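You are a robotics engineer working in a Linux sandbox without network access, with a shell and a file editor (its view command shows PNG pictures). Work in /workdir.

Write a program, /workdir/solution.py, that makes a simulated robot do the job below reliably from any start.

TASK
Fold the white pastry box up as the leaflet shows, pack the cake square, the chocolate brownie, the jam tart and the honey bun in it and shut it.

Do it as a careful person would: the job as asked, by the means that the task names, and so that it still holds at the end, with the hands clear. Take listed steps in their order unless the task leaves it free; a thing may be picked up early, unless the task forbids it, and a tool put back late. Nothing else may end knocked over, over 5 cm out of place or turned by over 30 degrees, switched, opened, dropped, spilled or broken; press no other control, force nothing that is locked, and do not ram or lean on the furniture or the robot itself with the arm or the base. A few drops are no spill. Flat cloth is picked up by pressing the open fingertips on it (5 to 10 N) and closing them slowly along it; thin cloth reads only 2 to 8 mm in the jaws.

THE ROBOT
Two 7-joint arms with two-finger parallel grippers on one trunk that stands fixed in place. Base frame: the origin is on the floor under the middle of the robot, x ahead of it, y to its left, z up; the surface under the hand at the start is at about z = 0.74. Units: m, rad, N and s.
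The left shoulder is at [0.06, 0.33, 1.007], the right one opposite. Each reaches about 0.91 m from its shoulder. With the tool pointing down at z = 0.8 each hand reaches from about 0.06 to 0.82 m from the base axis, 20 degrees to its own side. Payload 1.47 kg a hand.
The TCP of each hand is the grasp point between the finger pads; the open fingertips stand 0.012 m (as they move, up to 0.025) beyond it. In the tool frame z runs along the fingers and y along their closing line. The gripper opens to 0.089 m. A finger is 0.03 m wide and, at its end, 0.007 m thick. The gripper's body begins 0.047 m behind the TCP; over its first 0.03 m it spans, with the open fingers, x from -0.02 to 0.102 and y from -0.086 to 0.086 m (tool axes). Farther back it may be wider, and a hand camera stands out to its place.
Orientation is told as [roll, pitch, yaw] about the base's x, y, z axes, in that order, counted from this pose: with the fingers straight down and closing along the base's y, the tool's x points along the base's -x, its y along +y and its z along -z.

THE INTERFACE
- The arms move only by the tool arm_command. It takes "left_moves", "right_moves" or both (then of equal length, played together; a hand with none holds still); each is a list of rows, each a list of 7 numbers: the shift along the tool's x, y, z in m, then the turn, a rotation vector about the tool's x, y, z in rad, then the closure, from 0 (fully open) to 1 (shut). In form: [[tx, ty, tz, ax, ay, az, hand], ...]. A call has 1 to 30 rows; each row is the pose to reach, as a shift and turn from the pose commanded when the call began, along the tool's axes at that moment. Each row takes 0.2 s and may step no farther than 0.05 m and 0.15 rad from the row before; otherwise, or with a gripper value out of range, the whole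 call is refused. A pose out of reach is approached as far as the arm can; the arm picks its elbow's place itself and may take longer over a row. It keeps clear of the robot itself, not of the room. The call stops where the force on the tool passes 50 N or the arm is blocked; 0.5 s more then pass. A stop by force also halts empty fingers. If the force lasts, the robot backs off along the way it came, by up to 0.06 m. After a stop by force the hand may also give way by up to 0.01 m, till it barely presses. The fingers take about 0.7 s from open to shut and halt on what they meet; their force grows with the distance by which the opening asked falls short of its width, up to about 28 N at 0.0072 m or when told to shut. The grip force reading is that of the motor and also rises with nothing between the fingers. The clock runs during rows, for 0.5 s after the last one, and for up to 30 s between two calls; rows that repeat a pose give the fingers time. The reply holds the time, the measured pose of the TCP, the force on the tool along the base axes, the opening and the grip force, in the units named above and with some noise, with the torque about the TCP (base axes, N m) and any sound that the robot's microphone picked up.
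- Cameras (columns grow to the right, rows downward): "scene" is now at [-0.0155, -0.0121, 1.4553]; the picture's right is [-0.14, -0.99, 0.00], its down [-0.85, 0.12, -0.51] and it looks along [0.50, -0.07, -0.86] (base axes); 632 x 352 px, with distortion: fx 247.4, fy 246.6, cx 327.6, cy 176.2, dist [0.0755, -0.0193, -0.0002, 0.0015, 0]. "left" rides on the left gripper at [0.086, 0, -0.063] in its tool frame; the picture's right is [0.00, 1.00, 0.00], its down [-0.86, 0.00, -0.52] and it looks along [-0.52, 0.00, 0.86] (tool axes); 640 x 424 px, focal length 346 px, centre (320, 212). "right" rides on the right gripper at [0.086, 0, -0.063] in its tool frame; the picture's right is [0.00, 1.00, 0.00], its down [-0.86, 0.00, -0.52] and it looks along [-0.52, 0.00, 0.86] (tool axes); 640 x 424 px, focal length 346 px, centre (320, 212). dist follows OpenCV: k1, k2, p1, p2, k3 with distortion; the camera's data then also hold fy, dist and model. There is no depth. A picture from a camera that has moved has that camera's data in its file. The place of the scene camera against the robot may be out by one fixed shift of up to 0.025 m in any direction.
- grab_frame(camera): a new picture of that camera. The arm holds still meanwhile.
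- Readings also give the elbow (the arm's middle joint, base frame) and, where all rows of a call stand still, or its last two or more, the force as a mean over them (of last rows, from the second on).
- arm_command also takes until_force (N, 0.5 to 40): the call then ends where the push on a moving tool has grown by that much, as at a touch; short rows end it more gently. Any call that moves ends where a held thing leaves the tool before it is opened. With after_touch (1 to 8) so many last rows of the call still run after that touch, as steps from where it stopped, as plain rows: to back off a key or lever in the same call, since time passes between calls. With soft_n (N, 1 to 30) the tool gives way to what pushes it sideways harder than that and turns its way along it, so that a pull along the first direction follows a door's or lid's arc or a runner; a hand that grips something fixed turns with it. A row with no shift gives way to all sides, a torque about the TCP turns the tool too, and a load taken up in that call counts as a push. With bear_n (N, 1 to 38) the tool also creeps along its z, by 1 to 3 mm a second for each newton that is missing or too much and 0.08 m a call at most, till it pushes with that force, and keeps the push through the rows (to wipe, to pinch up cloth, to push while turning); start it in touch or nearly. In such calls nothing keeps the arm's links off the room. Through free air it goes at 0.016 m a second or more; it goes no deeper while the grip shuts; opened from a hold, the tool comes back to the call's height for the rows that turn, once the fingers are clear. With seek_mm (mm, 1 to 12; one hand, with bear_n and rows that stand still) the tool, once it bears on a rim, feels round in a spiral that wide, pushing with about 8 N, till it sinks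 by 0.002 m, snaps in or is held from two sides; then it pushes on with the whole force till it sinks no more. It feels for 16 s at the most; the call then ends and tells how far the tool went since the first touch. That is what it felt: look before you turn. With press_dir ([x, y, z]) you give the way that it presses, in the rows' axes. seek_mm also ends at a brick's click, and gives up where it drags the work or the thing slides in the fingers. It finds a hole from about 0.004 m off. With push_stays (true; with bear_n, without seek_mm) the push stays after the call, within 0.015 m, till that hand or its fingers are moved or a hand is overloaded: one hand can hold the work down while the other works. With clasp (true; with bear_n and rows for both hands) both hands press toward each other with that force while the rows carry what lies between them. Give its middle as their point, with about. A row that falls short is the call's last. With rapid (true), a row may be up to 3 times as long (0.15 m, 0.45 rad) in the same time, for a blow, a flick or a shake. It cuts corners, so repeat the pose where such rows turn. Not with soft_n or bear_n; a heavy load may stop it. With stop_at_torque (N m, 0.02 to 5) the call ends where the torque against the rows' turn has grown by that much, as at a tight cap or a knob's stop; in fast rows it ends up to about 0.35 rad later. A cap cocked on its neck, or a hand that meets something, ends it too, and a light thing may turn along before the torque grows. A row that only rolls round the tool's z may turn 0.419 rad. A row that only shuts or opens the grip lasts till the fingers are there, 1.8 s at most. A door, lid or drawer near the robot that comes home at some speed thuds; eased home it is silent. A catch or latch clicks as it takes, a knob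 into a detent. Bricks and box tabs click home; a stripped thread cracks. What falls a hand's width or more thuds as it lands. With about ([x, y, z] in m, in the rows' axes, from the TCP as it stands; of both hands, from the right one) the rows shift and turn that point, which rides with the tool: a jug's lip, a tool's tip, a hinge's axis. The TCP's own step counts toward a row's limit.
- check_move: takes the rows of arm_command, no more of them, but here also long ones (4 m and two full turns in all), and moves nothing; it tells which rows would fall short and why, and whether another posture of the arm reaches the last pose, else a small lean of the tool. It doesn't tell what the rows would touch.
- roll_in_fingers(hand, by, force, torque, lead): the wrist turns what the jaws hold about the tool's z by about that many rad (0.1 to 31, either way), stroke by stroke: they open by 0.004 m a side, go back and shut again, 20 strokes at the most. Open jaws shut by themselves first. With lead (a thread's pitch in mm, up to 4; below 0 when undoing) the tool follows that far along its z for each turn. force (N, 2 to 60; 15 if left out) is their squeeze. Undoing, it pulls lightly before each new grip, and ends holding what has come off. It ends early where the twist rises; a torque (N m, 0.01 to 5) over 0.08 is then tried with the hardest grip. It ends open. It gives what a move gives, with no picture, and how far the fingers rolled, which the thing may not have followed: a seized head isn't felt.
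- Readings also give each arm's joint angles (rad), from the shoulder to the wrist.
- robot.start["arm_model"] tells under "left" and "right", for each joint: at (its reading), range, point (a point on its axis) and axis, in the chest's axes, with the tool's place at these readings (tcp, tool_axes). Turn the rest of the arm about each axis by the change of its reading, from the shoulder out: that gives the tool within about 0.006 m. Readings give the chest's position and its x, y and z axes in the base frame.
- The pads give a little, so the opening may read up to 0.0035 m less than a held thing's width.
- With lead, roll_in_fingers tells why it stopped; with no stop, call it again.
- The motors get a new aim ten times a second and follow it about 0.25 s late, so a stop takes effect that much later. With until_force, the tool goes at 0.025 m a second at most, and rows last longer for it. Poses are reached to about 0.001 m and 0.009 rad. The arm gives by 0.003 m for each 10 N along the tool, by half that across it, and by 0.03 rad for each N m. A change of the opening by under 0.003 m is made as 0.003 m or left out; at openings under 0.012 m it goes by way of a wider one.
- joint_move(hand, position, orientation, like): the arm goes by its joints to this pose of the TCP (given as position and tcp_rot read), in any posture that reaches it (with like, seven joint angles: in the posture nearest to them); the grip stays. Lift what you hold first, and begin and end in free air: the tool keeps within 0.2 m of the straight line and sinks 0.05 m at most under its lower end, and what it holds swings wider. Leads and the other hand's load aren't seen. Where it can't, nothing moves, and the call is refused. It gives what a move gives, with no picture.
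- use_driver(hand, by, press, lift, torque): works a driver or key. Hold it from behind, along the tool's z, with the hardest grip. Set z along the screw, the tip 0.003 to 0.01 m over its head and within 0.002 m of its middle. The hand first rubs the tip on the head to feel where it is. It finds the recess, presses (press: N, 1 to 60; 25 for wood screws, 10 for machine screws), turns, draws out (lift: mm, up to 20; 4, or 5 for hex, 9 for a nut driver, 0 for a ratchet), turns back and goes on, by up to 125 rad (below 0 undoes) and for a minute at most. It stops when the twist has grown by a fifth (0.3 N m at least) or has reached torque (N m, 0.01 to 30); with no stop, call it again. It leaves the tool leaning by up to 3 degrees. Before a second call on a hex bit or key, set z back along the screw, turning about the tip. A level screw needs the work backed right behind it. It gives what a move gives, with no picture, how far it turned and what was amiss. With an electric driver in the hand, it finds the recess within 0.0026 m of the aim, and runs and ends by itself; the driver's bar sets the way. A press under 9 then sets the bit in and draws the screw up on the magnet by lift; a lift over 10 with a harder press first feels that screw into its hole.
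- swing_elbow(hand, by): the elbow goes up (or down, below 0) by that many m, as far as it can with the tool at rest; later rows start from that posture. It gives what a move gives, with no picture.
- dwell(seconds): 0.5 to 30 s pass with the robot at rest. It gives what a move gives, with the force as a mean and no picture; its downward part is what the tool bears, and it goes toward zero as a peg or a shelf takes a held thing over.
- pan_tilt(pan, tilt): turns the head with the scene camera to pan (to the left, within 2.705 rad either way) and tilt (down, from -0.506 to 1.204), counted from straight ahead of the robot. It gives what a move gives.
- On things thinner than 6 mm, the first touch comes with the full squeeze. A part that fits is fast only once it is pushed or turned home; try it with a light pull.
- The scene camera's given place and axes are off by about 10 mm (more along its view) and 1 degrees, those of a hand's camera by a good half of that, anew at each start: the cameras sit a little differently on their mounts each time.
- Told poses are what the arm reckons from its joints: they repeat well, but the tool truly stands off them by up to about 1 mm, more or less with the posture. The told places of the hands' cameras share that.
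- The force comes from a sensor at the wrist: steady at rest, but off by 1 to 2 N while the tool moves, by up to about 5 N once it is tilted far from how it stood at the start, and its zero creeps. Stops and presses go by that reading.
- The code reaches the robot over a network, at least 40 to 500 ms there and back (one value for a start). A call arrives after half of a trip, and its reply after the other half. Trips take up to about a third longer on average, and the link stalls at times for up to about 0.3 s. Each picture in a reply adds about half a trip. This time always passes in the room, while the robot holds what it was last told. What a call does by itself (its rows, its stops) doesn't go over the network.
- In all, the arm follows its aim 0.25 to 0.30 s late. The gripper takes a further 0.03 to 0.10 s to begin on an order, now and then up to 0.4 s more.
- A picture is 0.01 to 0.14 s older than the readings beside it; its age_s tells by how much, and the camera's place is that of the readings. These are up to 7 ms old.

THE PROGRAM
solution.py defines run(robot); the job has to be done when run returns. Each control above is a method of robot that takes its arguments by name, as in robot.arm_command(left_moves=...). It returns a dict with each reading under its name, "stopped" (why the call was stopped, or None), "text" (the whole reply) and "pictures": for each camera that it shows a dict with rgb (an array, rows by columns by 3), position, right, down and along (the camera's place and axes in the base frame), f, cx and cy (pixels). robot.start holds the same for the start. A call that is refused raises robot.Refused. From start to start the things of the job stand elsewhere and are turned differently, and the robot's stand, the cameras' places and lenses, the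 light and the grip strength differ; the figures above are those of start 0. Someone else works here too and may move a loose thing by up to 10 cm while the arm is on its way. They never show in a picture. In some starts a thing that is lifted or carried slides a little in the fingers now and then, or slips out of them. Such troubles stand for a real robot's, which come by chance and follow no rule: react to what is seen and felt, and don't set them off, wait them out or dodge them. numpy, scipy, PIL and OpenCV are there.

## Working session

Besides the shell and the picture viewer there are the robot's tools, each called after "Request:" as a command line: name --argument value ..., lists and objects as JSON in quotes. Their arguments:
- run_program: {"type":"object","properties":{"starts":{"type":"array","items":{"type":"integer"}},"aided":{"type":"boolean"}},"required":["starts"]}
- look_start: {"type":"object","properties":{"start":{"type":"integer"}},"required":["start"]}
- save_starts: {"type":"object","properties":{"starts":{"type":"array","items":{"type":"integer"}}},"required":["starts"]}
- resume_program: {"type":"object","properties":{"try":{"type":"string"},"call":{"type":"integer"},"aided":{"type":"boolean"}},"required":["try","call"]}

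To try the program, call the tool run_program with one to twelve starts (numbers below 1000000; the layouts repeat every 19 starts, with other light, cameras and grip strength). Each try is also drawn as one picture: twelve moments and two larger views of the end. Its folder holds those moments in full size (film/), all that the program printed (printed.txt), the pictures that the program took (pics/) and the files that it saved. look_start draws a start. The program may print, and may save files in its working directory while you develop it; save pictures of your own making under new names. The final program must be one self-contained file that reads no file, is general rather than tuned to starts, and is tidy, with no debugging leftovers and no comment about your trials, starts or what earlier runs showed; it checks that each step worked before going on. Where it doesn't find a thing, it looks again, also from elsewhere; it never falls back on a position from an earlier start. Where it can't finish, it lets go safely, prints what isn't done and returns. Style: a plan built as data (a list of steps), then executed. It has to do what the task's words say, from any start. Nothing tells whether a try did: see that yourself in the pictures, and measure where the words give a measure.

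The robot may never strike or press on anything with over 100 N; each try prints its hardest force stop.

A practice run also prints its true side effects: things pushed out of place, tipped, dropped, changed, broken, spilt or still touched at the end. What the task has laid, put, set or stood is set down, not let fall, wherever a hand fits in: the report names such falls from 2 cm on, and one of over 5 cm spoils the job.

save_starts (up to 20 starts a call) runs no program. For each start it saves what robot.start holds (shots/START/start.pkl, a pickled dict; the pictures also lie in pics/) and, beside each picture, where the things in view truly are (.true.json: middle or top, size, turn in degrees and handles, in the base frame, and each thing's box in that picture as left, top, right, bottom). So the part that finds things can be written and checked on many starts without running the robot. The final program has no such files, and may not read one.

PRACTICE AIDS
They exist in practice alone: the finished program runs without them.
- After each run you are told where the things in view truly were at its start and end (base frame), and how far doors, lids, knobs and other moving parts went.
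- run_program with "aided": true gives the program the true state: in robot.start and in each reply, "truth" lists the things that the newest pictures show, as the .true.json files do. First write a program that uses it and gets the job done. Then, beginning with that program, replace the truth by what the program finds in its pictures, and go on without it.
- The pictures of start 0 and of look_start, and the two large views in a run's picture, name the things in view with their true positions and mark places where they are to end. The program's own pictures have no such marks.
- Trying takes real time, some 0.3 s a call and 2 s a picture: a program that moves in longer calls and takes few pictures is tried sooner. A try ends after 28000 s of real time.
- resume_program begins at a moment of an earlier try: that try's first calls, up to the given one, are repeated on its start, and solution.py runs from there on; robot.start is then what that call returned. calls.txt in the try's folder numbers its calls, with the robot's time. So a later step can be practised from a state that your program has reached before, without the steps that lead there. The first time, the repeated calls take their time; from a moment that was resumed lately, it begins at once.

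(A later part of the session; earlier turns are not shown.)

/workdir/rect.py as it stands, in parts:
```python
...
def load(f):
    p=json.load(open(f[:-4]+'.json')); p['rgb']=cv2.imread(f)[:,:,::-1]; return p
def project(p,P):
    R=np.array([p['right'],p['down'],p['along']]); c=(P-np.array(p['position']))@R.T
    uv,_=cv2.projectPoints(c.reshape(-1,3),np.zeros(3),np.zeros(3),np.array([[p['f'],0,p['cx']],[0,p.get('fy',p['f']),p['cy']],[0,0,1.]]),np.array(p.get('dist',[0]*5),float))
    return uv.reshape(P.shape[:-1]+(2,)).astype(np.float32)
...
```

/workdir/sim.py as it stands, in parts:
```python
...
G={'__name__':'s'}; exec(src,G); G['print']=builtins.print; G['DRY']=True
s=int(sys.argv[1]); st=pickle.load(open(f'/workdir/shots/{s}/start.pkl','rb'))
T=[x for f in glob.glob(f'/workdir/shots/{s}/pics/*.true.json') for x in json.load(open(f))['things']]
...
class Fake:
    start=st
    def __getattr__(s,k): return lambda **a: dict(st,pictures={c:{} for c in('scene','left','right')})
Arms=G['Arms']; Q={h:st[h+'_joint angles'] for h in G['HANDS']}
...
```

Request:
resume_program --try "050_start17" --call 183 --aided true

```text
start 17: the program ran to its end; ended at 458 s after 22 calls; force stops 0; side effects: none; picture: runs/051_start17/film.png
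truly, at the start (base frame, m): white pastry box middle [0.383, -0.165, 0.741], turned -176.0 degrees; cake square middle [0.535, 0.1, 0.752], turned 143.0 degrees; white pastry box inside top [0.383, -0.167, 0.743], turned -176.0 degrees; chocolate brownie middle [0.423, 0.258, 0.751], turned 101.0 degrees; jam tart middle [0.279, 0.058, 0.75], turned 169.0 degrees; honey bun middle [0.369, 0.143, 0.752], turned 29.0 degrees; box leaflet middle [0.647, -0.187, 0.873], turned -85.0 degrees; white pastry box back wall middle [0.39, -0.276, 0.741], turned to -0.0 degrees (shut 90.0, open 0.0); white pastry box left back ear middle [0.496, -0.269, 0.741], turned to 0.0 degrees (shut 90.0, open 0.0); white pastry box left side middle [0.489, -0.158, 0.741], turned to 0.0 degrees (shut 90.0, open 0.0); white pastry box right back ear middle [0.285, -0.282, 0.741], turned to 0.0 degrees (shut 90.0, open 0.0); white pastry box lid middle [0.397, -0.382, 0.741], turned to 0.0 degrees (shut 90.0, open 0.0); white pastry box left lid wing middle [0.493, -0.379, 0.741], turned to 0.0 degrees (shut 90.0, open 0.0); white pastry box right side middle [0.277, -0.172, 0.741], turned to 0.0 degrees (shut 90.0, open 0.0); white pastry box front wall middle [0.376, -0.054, 0.741], turned to -0.0 degrees (shut 90.0, open 0.0); white pastry box left front ear middle [0.482, -0.046, 0.741], turned to -0.0 degrees (shut 90.0, open 0.0)
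truly, at the end (base frame, m): white pastry box middle [0.399, 0.008, 0.741], turned -180.0 degrees; white pastry box wall top middle [0.399, 0.091, 0.791], turned to 85.6 degrees (shut 90.0, open 0.0); white pastry box back wall middle [0.399, -0.08, 0.766], turned to 87.6 degrees (shut 90.0, open 0.0); white pastry box inner wall middle [0.399, 0.088, 0.767], turned to 93.6 degrees (shut 90.0, open 0.0); white pastry box front wall middle [0.399, 0.095, 0.766], turned to 89.4 degrees (shut 90.0, open 0.0); white pastry box lid middle [0.399, 0.001, 0.787], turned to 94.7 degrees (shut 90.0, open 0.0); white pastry box lid flap middle [0.399, 0.083, 0.764], turned to 85.0 degrees (shut 90.0, open 0.0); white pastry box right back ear middle [0.345, -0.076, 0.766], turned to 89.6 degrees (shut 90.0, open 0.0); white pastry box left back ear middle [0.453, -0.076, 0.766], turned to 89.4 degrees (shut 90.0, open 0.0); white pastry box right front ear middle [0.347, 0.091, 0.766], turned to 89.6 degrees (shut 90.0, open 0.0); white pastry box left front ear middle [0.451, 0.091, 0.766], turned to 89.6 degrees (shut 90.0, open 0.0); white pastry box right lid wing middle [0.323, 0.003, 0.768], turned to 91.9 degrees (shut 90.0, open 0.0); white pastry box left lid wing middle [0.476, 0.003, 0.768], turned to 91.8 degrees (shut 90.0, open 0.0); white pastry box right side middle [0.317, 0.008, 0.766], turned to 89.6 degrees (shut 90.0, open 0.0); white pastry box left side middle [0.481, 0.008, 0.766], turned to 89.8 degrees (shut 90.0, open 0.0); box leaflet middle [0.647, -0.187, 0.873], turned -85.0 degrees
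truly, parts that move: white pastry box back wall turns from 90 (shut) to 0 (open) degrees: -0 at the start, -0 to 90.5 on the way, 87.6 at the end; white pastry box left back ear turns from 90 (shut) to 0 (open) degrees: 0 at the start, 0 to 90.1 on the way, 89.4 at the end; white pastry box left side turns from 90 (shut) to 0 (open) degrees: 0 at the start, 0 to 89.9 on the way, 89.8 at the end; white pastry box right back ear turns from 90 (shut) to 0 (open) degrees: 0 at the start, 0 to 91.3 on the way, 89.6 at the end; white pastry box lid turns from 90 (shut) to 0 (open) degrees: 0 at the start, -0.8 to 94.8 on the way, 94.7 at the end; white pastry box left lid wing turns from 90 (shut) to 0 (open) degrees: 0 at the start, 0 to 92.1 on the way, 91.8 at the end; white pastry box right side turns from 90 (shut) to 0 (open) degrees: 0 at the start, 0 to 89.6 on the way, 89.6 at the end; white pastry box front wall turns from 90 (shut) to 0 (open) degrees: -0 at the start, -0 to 90 on the way, 89.4 at the end
```

```bash
cd /workdir && W=200 ./lg
```

```text
/workdir/runs/051_start17
== st_close after call 183
stop L [-0.5 92.8 38.4] F [0.6 0.2 0.4] g0/20N  fw=89 wt=86 iw=94 Lw=92 Rw=92 flap=64  d [0. 0.] 0 t0
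up R [  -1.2 -110.6   79.6] F [ 1.1 -2.2 -0.4] g85/0N  fw=89 wt=86 iw=94 bw=85 lid=7 Lw=92 Rw=92  d [0. 2.] 0 t0
V R [ -1.4 -67.6  80.7] F [ 0.7 -3.6 -0.6] g86/0N  fw=90 wt=86 iw=94 bw=90 lid=27 Lw=92 Rw=92  d [0. 2.] 0 t2
V2 R [ -1.  -55.   58.5] F [ 0.6 -2.2  0.6] g86/0N  fw=89 wt=86 iw=94 bw=90 lid=60 Rw=92 flap=65  d [0. 2.] 0 t0
== st_flapin after call 189
19 R [ -1.3 -50.8  54.5] F [ 0.4 -0.7  1. ] g86/1N  fw=89 wt=86 iw=94 bw=90 lid=68 Lw=92 Rw=92 flap=65  d [0. 5.] 0 t0
folded L [ 0.5 72.5 82.3] F [ 0.4  2.3 -0.2] g0/19N  fw=89 wt=86 iw=94 bw=88 lid=70 Lw=92 Rw=92 flap=110  d [0. 5.] 0 t0
in L [ 0.2 76.  64.1] F [ 0.5  2.5 -1.1] g0/19N  fw=89 wt=86 iw=94 bw=86 lid=79 Rw=92 flap=107  d [0. 5.] 0 t0
off L [ -0.6 114.7 125.5] F [ 0.1 -0.3 -0.1] g0/19N  fw=89 wt=86 bw=87 lid=81 Lw=92 Rw=92 flap=92  d [0. 5.] 0 t0
down R [ -1.6 -47.4  39.3] F [ 0.4 -1.6  1. ] g86/0N  fw=89 wt=86 iw=94 bw=90 lid=87 Lw=92 Rw=92 flap=93  d [0. 6.] 0 t0
down L [ 0.1 62.5 61.9] F [0.7 0.  0.5] g0/20N  fw=89 wt=86 iw=94 bw=87 lid=90 Lw=92 Rw=92 flap=89  d [0. 6.] 0 t0
press L [ 0.8 62.4 46.3] F [-4.3  3.  13.1] g0/19N  fw=89 wt=86 iw=94 bw=88 lid=95 Lw=92 Rw=92 flap=85  d [0. 6.] 0 t0
free L [ -0.4  62.4 132.1] F [0.4 0.  0. ] g0/20N  fw=89 wt=86 iw=94 bw=88 lid=95 Lw=92 Rw=92 flap=85  d [0. 6.] 0 t0
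end L [ -0.4  62.4 132.1] F [0.4 0.  0. ] g0/20N  fw=89 wt=86 iw=94 bw=88 lid=95 Lw=92 Rw=92 flap=85  d [0. 6.] 0 t0
== end 205
```

```bash
cd /workdir
cp f3.py f3_051.py; cp f4.py f4_051.py; ./mont 51 3 0.66
```

```text
(no output)
```

View /workdir/v/a.png

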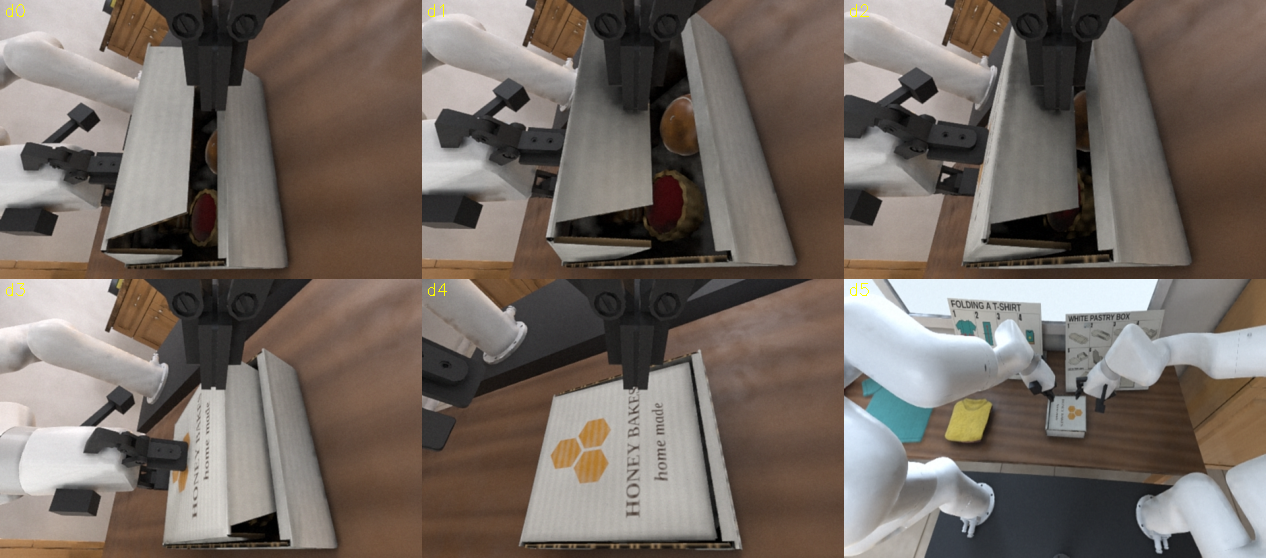

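```bash
cd /workdir && cat rect.py; python3 - <<'E'
import pickle,json,glob,numpy as np,cv2
from scipy.optimize import least_squares
from scipy.spatial.transform import Rotation as Rot
ims=[]
for s in range(19):
    st=pickle.load(open(f'shots/{s}/start.pkl','rb')); c=st['pictures']['scene']
    T=json.load(open(f'shots/{s}/pics/000_scene.true.json'))['things']
    R=np.array([c['right'],c['down'],c['along']]); K=np.array([[c['f'],0,c['cx']],[0,c['fy'],c['cy']],[0,0,1]]); d=np.array(c['dist'],float)
    def proj(P,x):
        return cv2.projectPoints((np.array(P,float)-c['position']-x[:3])@R.T,x[3:],np.zeros(3),K,d)[0][:,0]
    th=[t for t in T if 'centre' in t and 'box' in t and t['name'] in('cake square','chocolate brownie','jam tart','honey bun','white pastry box')]
    P=[t['centre'] for t in th]; px=np.array([[(t['box'][0]+t['box'][2])/2,(t['box'][1]+t['box'][3])/2] for t in th])
    x=least_squares(lambda x:np.r_[(proj(P,x)-px).ravel(),x[:3]/0.015,x[3:]/0.02],np.zeros(6)).x
    gx,gy=np.meshgrid(np.linspace(0.9,0.0,225),np.linspace(0.1,-0.95,262),indexing='ij')
    uv=proj(np.c_[gx.ravel(),gy.ravel(),np.full(gx.size,0.74)],x).astype(np.float32).reshape(*gx.shape,2)
    im=cv2.remap(c['rgb'][:,:,::-1],uv[...,0],uv[...,1],cv2.INTER_CUBIC)
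    for y in np.arange(0,-0.95,-0.1): 
        j=int((0.1-y)/1.05*261); cv2.line(im,(j,218),(j,225),(0,255,255),1)
    j=int((0.1+0.5)/1.05*261); cv2.line(im,(j,0),(j,225),(0,255,0),1)
    for xx in (0.2,0.3): i=int((0.9-xx)/0.9*224); cv2.line(im,(0,i),(12,i),(0,255,255),1)
    cv2.putText(im,str(s),(3,14),0,0.55,(0,0,255),2); ims.append(im)
ims.append(ims[0]*0)
cv2.imwrite('v/a.png',np.vstack([np.hstack(ims[i:i+5]) for i in range(0,20,5)]))
E
```

```text
import cv2,numpy as np,json,sys
def load(f):
    p=json.load(open(f[:-4]+'.json')); p['rgb']=cv2.imread(f)[:,:,::-1]; return p
def project(p,P):
    R=np.array([p['right'],p['down'],p['along']]); c=(P-np.array(p['position']))@R.T
    uv,_=cv2.projectPoints(c.reshape(-1,3),np.zeros(3),np.zeros(3),np.array([[p['f'],0,p['cx']],[0,p.get('fy',p['f']),p['cy']],[0,0,1.]]),np.array(p.get('dist',[0]*5),float))
    return uv.reshape(P.shape[:-1]+(2,)).astype(np.float32)
def rect(p,x0,x1,y0,y1,res,z=0.74,grid=0.02):
    xs=np.arange(x1,x0,-res); ys=np.arange(y1,y0,-res)
    X,Y=np.meshgrid(xs,ys,indexing='ij'); uv=project(p,np.stack([X,Y,0*X+z],-1))
    im=cv2.remap(p['rgb'][:,:,::-1].copy(),uv[...,0],uv[...,1],cv2.INTER_CUBIC)
    im=np.clip((im/255.)**0.6*255,0,255).astype(np.uint8)
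    for x in np.arange(np.ceil(x0/grid)*grid,x1,grid):
        r=int(round((x1-x)/res)); cv2.line(im,(0,r),(25,r),(0,255,255)); cv2.putText(im,f'{x:.2f}',(26,r+4),0,0.4,(0,255,255))
    return im
if __name__=='__main__':
    cv2.imwrite('v/a.png',rect(load(sys.argv[1]),*map(float,sys.argv[2:])))
```

View /workdir/v/a.png

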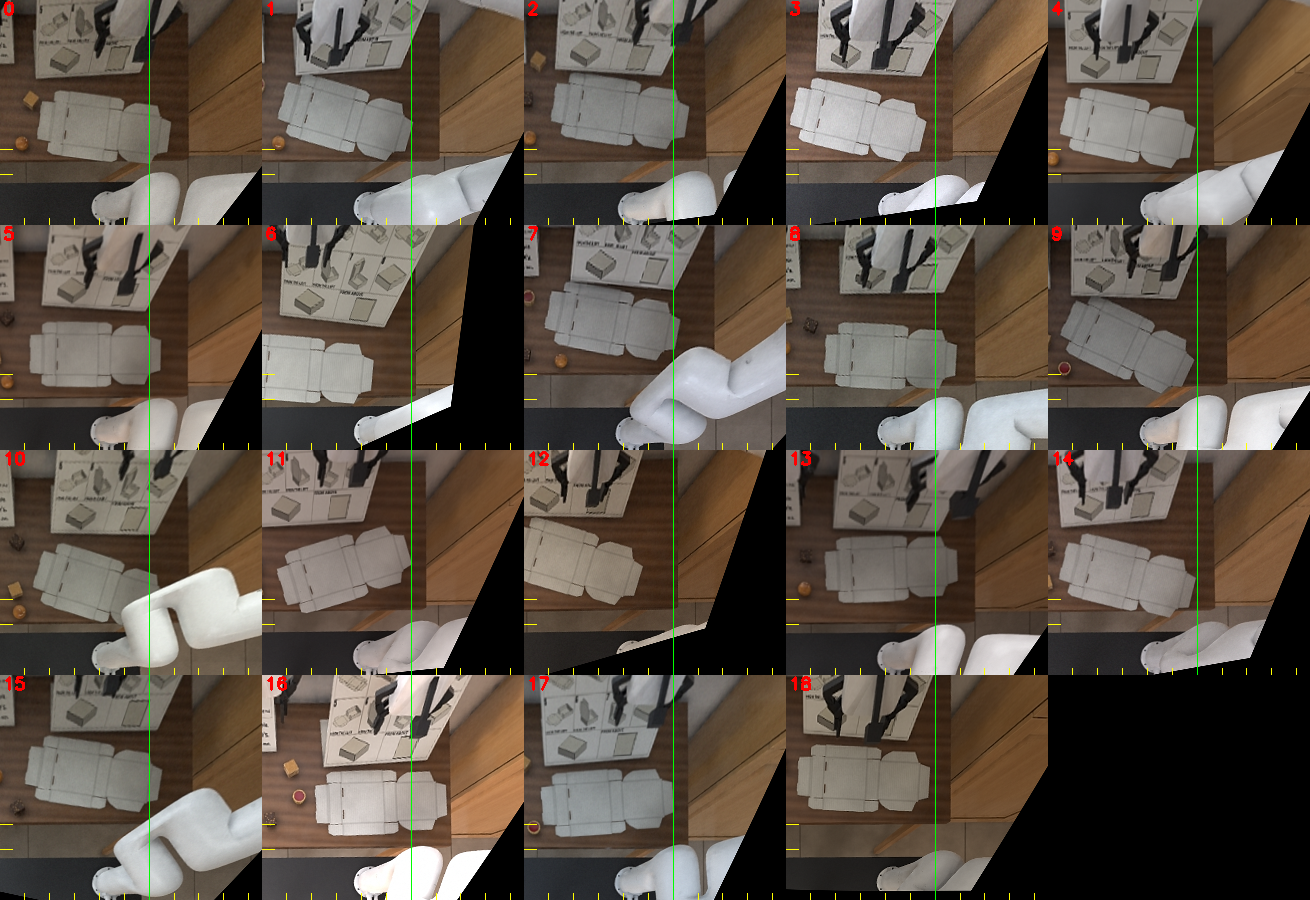

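```bash
cd /workdir && ls
```

```text
__pycache__
dev.py
e1.py
e2.py
e3.py
e4.py
e5.py
e6.py
e7.py
f1.py
f2.py
f2_044.py
f3.py
f3_051.py
f4.py
f4_051.py
geom.py
kin.py
lay.py
lg
lib.py
main.py
mk
mont
pics
rect.py
runs
shots
sim.py
solution.py
start0
v
```

```bash
cd /workdir && cat lib.py dev.py main.py mk lg
```

```text
import re
import numpy as np
import cv2
from scipy.spatial.transform import Rotation as Rot

HANDS = ("left", "right")
DOWN = np.diag([-1.0, 1.0, -1.0])


def rot(axis, deg):
    return Rot.from_euler(axis, deg, degrees=True).as_matrix()


def unit(v):
    v = np.asarray(v, float)
    return v / np.linalg.norm(v)


def turn_between(a, b):
    return Rot.from_matrix(a.T @ b).as_rotvec()


class Pose:
    def __init__(self, p, R, grip=None):
        self.p, self.R, self.grip = np.array(p, float), np.array(R, float), grip

    def shifted(self, d):
        return Pose(self.p + d, self.R, self.grip)

    def toward(self, other, t):
        R = self.R @ Rot.from_rotvec(t * turn_between(self.R, other.R)).as_matrix()
        return Pose(self.p + t * (other.p - self.p), R, self.grip + t * (other.grip - self.grip))


class Arms:
    def __init__(self, robot):
        self.robot = robot
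        self.last = robot.start
        self.aim = {}
        for h in HANDS:
            self.aim[h] = self.pose(h)
            self.aim[h].grip = float(np.clip(1 - self.gap(h) / 0.0889, 0, 1))

    def pose(self, h):
        R = Rot.from_euler("xyz", self.last[h + "_tcp_rot"]).as_matrix() @ DOWN
        return Pose(self.last[h + "_position"], R, self.aim[h].grip if h in self.aim else 0.0)

    def gap(self, h):
        return self.last[h + "_finger_gap"]

    def force(self, h):
        return np.array(self.last[h + "_contact_force"])

    def rows(self, paths, step, turn):
        n = max(len(p) for p in paths.values())
        out = {h: [] for h in paths}
        at = {h: self.aim[h] for h in paths}
        for i in range(n):
            to = {}
            for h, p in paths.items():
                q = p[min(i, len(p) - 1)]
                to[h] = Pose(q.p, q.R, at[h].grip if q.grip is None else q.grip)
            k = max(max(np.linalg.norm(to[h].p - at[h].p) / step,
                        np.linalg.norm(turn_between(at[h].R, to[h].R)) / turn) for h in paths)
            k = max(1, int(np.ceil(k - 1e-6)))
            for h in paths:
                out[h] += [at[h].toward(to[h], (j + 1) / k) for j in range(k)]
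            at = to
        return out

    def move(self, paths, step=0.035, turn=0.12, carrying=False, **options):
        paths = {h: p if isinstance(p, list) else [p] for h, p in paths.items()}
        rows = self.rows(paths, step, turn)
        n, i = len(next(iter(rows.values()))), 0
        while i < n:
            args = {}
            for h, r in rows.items():
                a = self.aim[h]
                args[h + "_moves"] = [[*map(float, a.R.T @ (q.p - a.p)), *map(float, turn_between(a.R, q.R)),
                                       float(np.clip(q.grip, 0, 1))] for q in r[i:i + 30]]
            self.last = self.robot.arm_command(**args, **options)
            stopped = self.last["stopped"]
            for h, r in rows.items():
                self.aim[h] = r[i:i + 30][-1]
            if stopped or "bear_n" in options or "soft_n" in options or "out of reach" in self.last["text"]:
                for h in rows:
                    self.aim[h] = self.pose(h)
            if stopped and not carrying and "held thing left" in self.last["text"]:
                row = i + int(re.search(r"stopped in row (\d+)", self.last["text"]).group(1)) - 1
                return self.move({h: r[row:] for h, r in rows.items()}, step, turn, **options)
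            if stopped:
                return stopped
            i += 30


OPEN = 0.0889


def tip_reach(gap):
    s = (0.035465 - (OPEN - gap) / 2) / 0.055
    return 0.0122 + 0.055 * np.sqrt(1 - s * s) - 0.042039


class Frame:
    def __init__(self, origin, yaw):
        self.o, self.yaw = np.array(origin, float), yaw
        self.R = rot("z", yaw)

    def at(self, mm):
        return self.o + self.R @ np.asarray(mm, float) / 1000

    def local(self, p):
        return self.R.T @ (np.asarray(p) - self.o) * 1000

    def tip(self, mm, R, gap=0.0, point=(0, 0, 0)):
        R = self.R @ R
        off = np.asarray(point, float) / 1000 + [0, 0, tip_reach(gap / 1000)]
        return Pose(self.at(mm) - R @ off, R, 1 - gap / 1000 / OPEN)

import json, pickle
np.set_printoptions(precision=1, suppress=True, linewidth=200)
TRUTH = {}
def note(r):
    for x in r.get('truth') or []:
        TRUTH[x['name'].replace('white pastry box ', '')] = dict(x, t=r.get('time'))
SHORT = {'left side':'Ls','right side':'Rs','left front ear':'Lfe','right front ear':'Rfe','left back ear':'Lbe','right back ear':'Rbe','front wall':'fw','wall top':'wt','inner wall':'iw','back wall':'bw','lid':'lid','left lid wing':'Lw','right lid wing':'Rw','lid flap':'flap'}
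def tline(r):
    T = {x['name'].replace('white pastry box ', ''): x for x in r.get('truth') or []}
    s = ' '.join(f"{b}={T[a]['now']:.0f}" for a, b in SHORT.items() if a in T and abs(T[a]['now'])>(2.5 if b in('lid','Lw','Rw','flap') else 0.4))
    b = T.get('white pastry box')
    return s + (f" box={b['centre']} {b['yaw']} tilt {b['tilt']}" if b else '')
def extra(r):
    skip=('time','left_','right_','chest','head','left joints','right joints')
    return ' | '.join(l for l in r['text'].split('\n') if not l.startswith(skip))
def shot(A, cam, name=None):
    r = A.robot.grab_frame(camera=cam)
    note(r)
    print('  shot', cam, name, tline(r))
    if name:
        im = r['pictures'][cam]['rgb'][:, :, ::-1]
        cv2.imwrite('s_' + name + '.png', im if cam == 'scene' else im[::-1, ::-1])
    return r['pictures'][cam]
def show(A, h, tag=''):
    r = A.last; note(r)
    print(tag, h, 't', r['time'], 'p', A.pose(h).p * 1000, 'err', (A.pose(h).p - A.aim[h].p) * 1000, 'F', A.force(h), 'gap', A.gap(h), r['stopped'] or '', extra(r), tline(r))
_LOG = []
def print(*a):
    with open('log.txt', 'a') as f: f.write(' '.join(map(str, a)) + '\n')
def tbox():
    b = TRUTH['white pastry box']
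    return Frame([b['centre'][0], b['centre'][1], 0.740], (b['yaw'] % 360) - 180)
def show(A, h, tag='', B=None):
    r = A.last; note(r); B = B or tbox(); q = A.pose(h)
    tip = B.local(q.p + q.R[:, 2] * tip_reach(A.gap(h)))
    e = extra(r).replace('the force on the tool changed by as much as was asked; the commanded pose now lies on the row\'s line, as far along as the tool got','touch')
    print(tag, h[0].upper(), 'tip', tip, 'err', B.R.T @ (q.p - A.aim[h].p) * 1000, 'F', B.R.T @ A.force(h), 'gap', round(A.gap(h)*1000,1), e, tline(r))
def yawed(h, A, to, z=None):
    """spin the vertical tool to an absolute yaw through its free range"""
    R = A.aim[h].R @ DOWN.T; s = 1 if h == 'left' else -1
    y = s * np.degrees(np.arctan2(R[1, 0], R[0, 0])); y = (y + 40) % 360 - 40
    return [s * v for v in np.linspace(y, s * to, 4)[1:]]
Z=lambda a: rot('z',a)@DOWN
def brief(A,h,tag,B,pt=(0,0,0),keys=None):
    r=A.last; note(r); q=A.pose(h)
    tip=B.local(q.p+q.R@(np.array(pt)/1000+[0,0,tip_reach(A.gap(h))]))
    e=extra(r).replace('the force on the tool changed by as much as was asked; the commanded pose now lies on the row\'s line, as far along as the tool got','touch')
    b=tbox()
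    print(tag,h[0].upper(),tip,'F',B.R.T@A.force(h),e[:150],tline(r).split('box=')[0],'d',B.local(b.o)[:2],round(b.yaw-B.yaw))
def press(A,h,want,n=3):
    for i in range(n):
        d=A.force(h)-want
        if np.linalg.norm(d)<1.2: break
        A.move({h:[A.aim[h].shifted(d*[0.0004,0.0004,0.00045])]*2})
def ang(k,d=None):
    return TRUTH[k]['now'] if k in TRUTH or d is None else d
def look(A,*cams):
    for c in cams: note(A.robot.grab_frame(camera=c))
def drag(A,B,T):
    pts={'left':[0,60],'right':[0,-220]}; R={'left':Z(-0+270),'right':Z(-270)}
    R={'left':Z(0),'right':Z(0)}
    A.move({h:[B.tip([*pts[h],150],R[h]),B.tip([*pts[h],15],R[h])] for h in HANDS},turn=0.145)
    A.move({h:[B.tip([*pts[h],-0.5],R[h])]*2 for h in HANDS},step=0.005)
    for h in HANDS: brief(A,h,'dragpress',B)
    n=8
    Fs=[Frame(B.o+(T.o-B.o)*t,B.yaw+(T.yaw-B.yaw)*t) for t in np.linspace(0,1,n+1)[1:]]
    A.move({h:[F.tip([*pts[h],-0.5],R[h]) for F in Fs] for h in HANDS},step=0.01)
    for h in HANDS: brief(A,h,'dragged',T)
    A.move({h:[T.tip([*pts[h],120],R[h])] for h in HANDS})
X,Y,UP=np.eye(3)
def sind(a): return np.sin(np.radians(a))
def cosd(a): return np.cos(np.radians(a))
def axes(along,camera):
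    z=unit(along); x=unit(camera-np.dot(camera,z)*z)
    return np.column_stack([x,np.cross(z,x),z])
def pose(B,tip,along,camera,gap=0,pad=None,ask=None):
    R=axes(along,camera)
    side=0 if pad is None else np.sign(R[:,1]@pad)
    q=B.tip(tip,R,gap,(0,side*gap/2,0))
    if ask is not None: q.grip=1-ask/88.9
    return q
def spin(A,h,q,z=None):
    """poses that turn the vertical tool to q's yaw through the wrist's free range, on the way to q"""
    s=1 if h=='left' else -1
    def yaw(R):
        x=R[:,0]; y=R[:,1]; v=np.array([-x[0]+y[1],-x[1]-y[0]])
        return (s*np.degrees(np.arctan2(v[1],v[0]))+45)%360-45
    a=A.aim[h]; y0,y1=yaw(a.R),yaw(q.R)
    if abs(y1-y0)<120: return [q]
    return [Pose(a.p+(q.p-a.p)*t,Z(s*(y0+(y1-y0)*t))) for t in (1/3,2/3)]+[q]
def br(A,h,tag,B):
    r=A.last; note(r); q=A.pose(h); b=tbox()
    tip=B.local(q.p+q.R[:,2]*tip_reach(A.gap(h)))
    e=extra(r).replace('the force on the tool changed by as much as was asked; the commanded pose now lies on the row\'s line, as far along as the tool got','touch').replace('; the commanded pose is now the measured one','')
    print(tag,h[0].upper(),tip,'F',B.R.T@A.force(h),'g%.0f/%.0fN'%(A.gap(h)*1000,r[h+'_gripper_force']),e[:170],tline(r).split('box=')[0],'d',B.local(b.o)[:2],round(b.yaw-B.yaw),'t%d'%TRUTH['white pastry box']['tilt'])
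    if 'passed its limit' in r['text']: raise SystemExit
def drag(A,B,T,z=-2):
    pts={'left':[0,60],'right':[0,-220]}; R={'left':Z(0),'right':Z(0)}
    A.move({h:[B.tip([*pts[h],150],R[h]),B.tip([*pts[h],12],R[h])] for h in HANDS},turn=0.145)
    n=3
    Fs=[Frame(B.o+(T.o-B.o)*t,B.yaw+(T.yaw-B.yaw)*t) for t in np.linspace(0,1,n+1)]
    A.move({h:[B.tip([*pts[h],4],R[h]),B.tip([*pts[h],z],R[h])]+[F.tip([*pts[h],z],R[h]) for F in Fs]+[T.tip([*pts[h],z],R[h]),T.tip([*pts[h],10],R[h]),T.tip([*pts[h],120],R[h])] for h in HANDS},step=0.03)
    for h in HANDS: br(A,h,'dragged',T)
def run(robot):
    robot=Count(robot); robot.n=AT; A=Arms(robot); note(robot.start)
    if 'white pastry box' not in TRUTH: look(A,'scene','left','right')
    names=[s.__name__[3:] for s in STAGES]
    for s in STAGES[names.index(FROM):names.index(TO)+1]:
        print('==',s.__name__,'after call',robot.n)
        try: s(A)
        except SystemExit: break
    print('== end',robot.n)
#!/bin/bash
# mk FROM TO files...
cd /workdir; f=$1; t=$2; shift 2; (cat lib.py dev.py geom.py "$@"; echo "FROM,TO,AT='$f','$t',${AT:-0}"; cat main.py) > solution.py; python3 -m py_compile solution.py
#!/bin/bash
# lg : newest run's log
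d=$(ls -d /workdir/runs/[0-9]* | tail -1); echo $d; grep -v '  shot' $d/log.txt | sed -E "s/Ls=(89|90) Rs=(89|90) //; s/[LR][fb]e=(89|9[0-3]) //g; s/fw=(89|90) wt=8[78] iw=9[12]//" | cut -c1-${W:-230}
```

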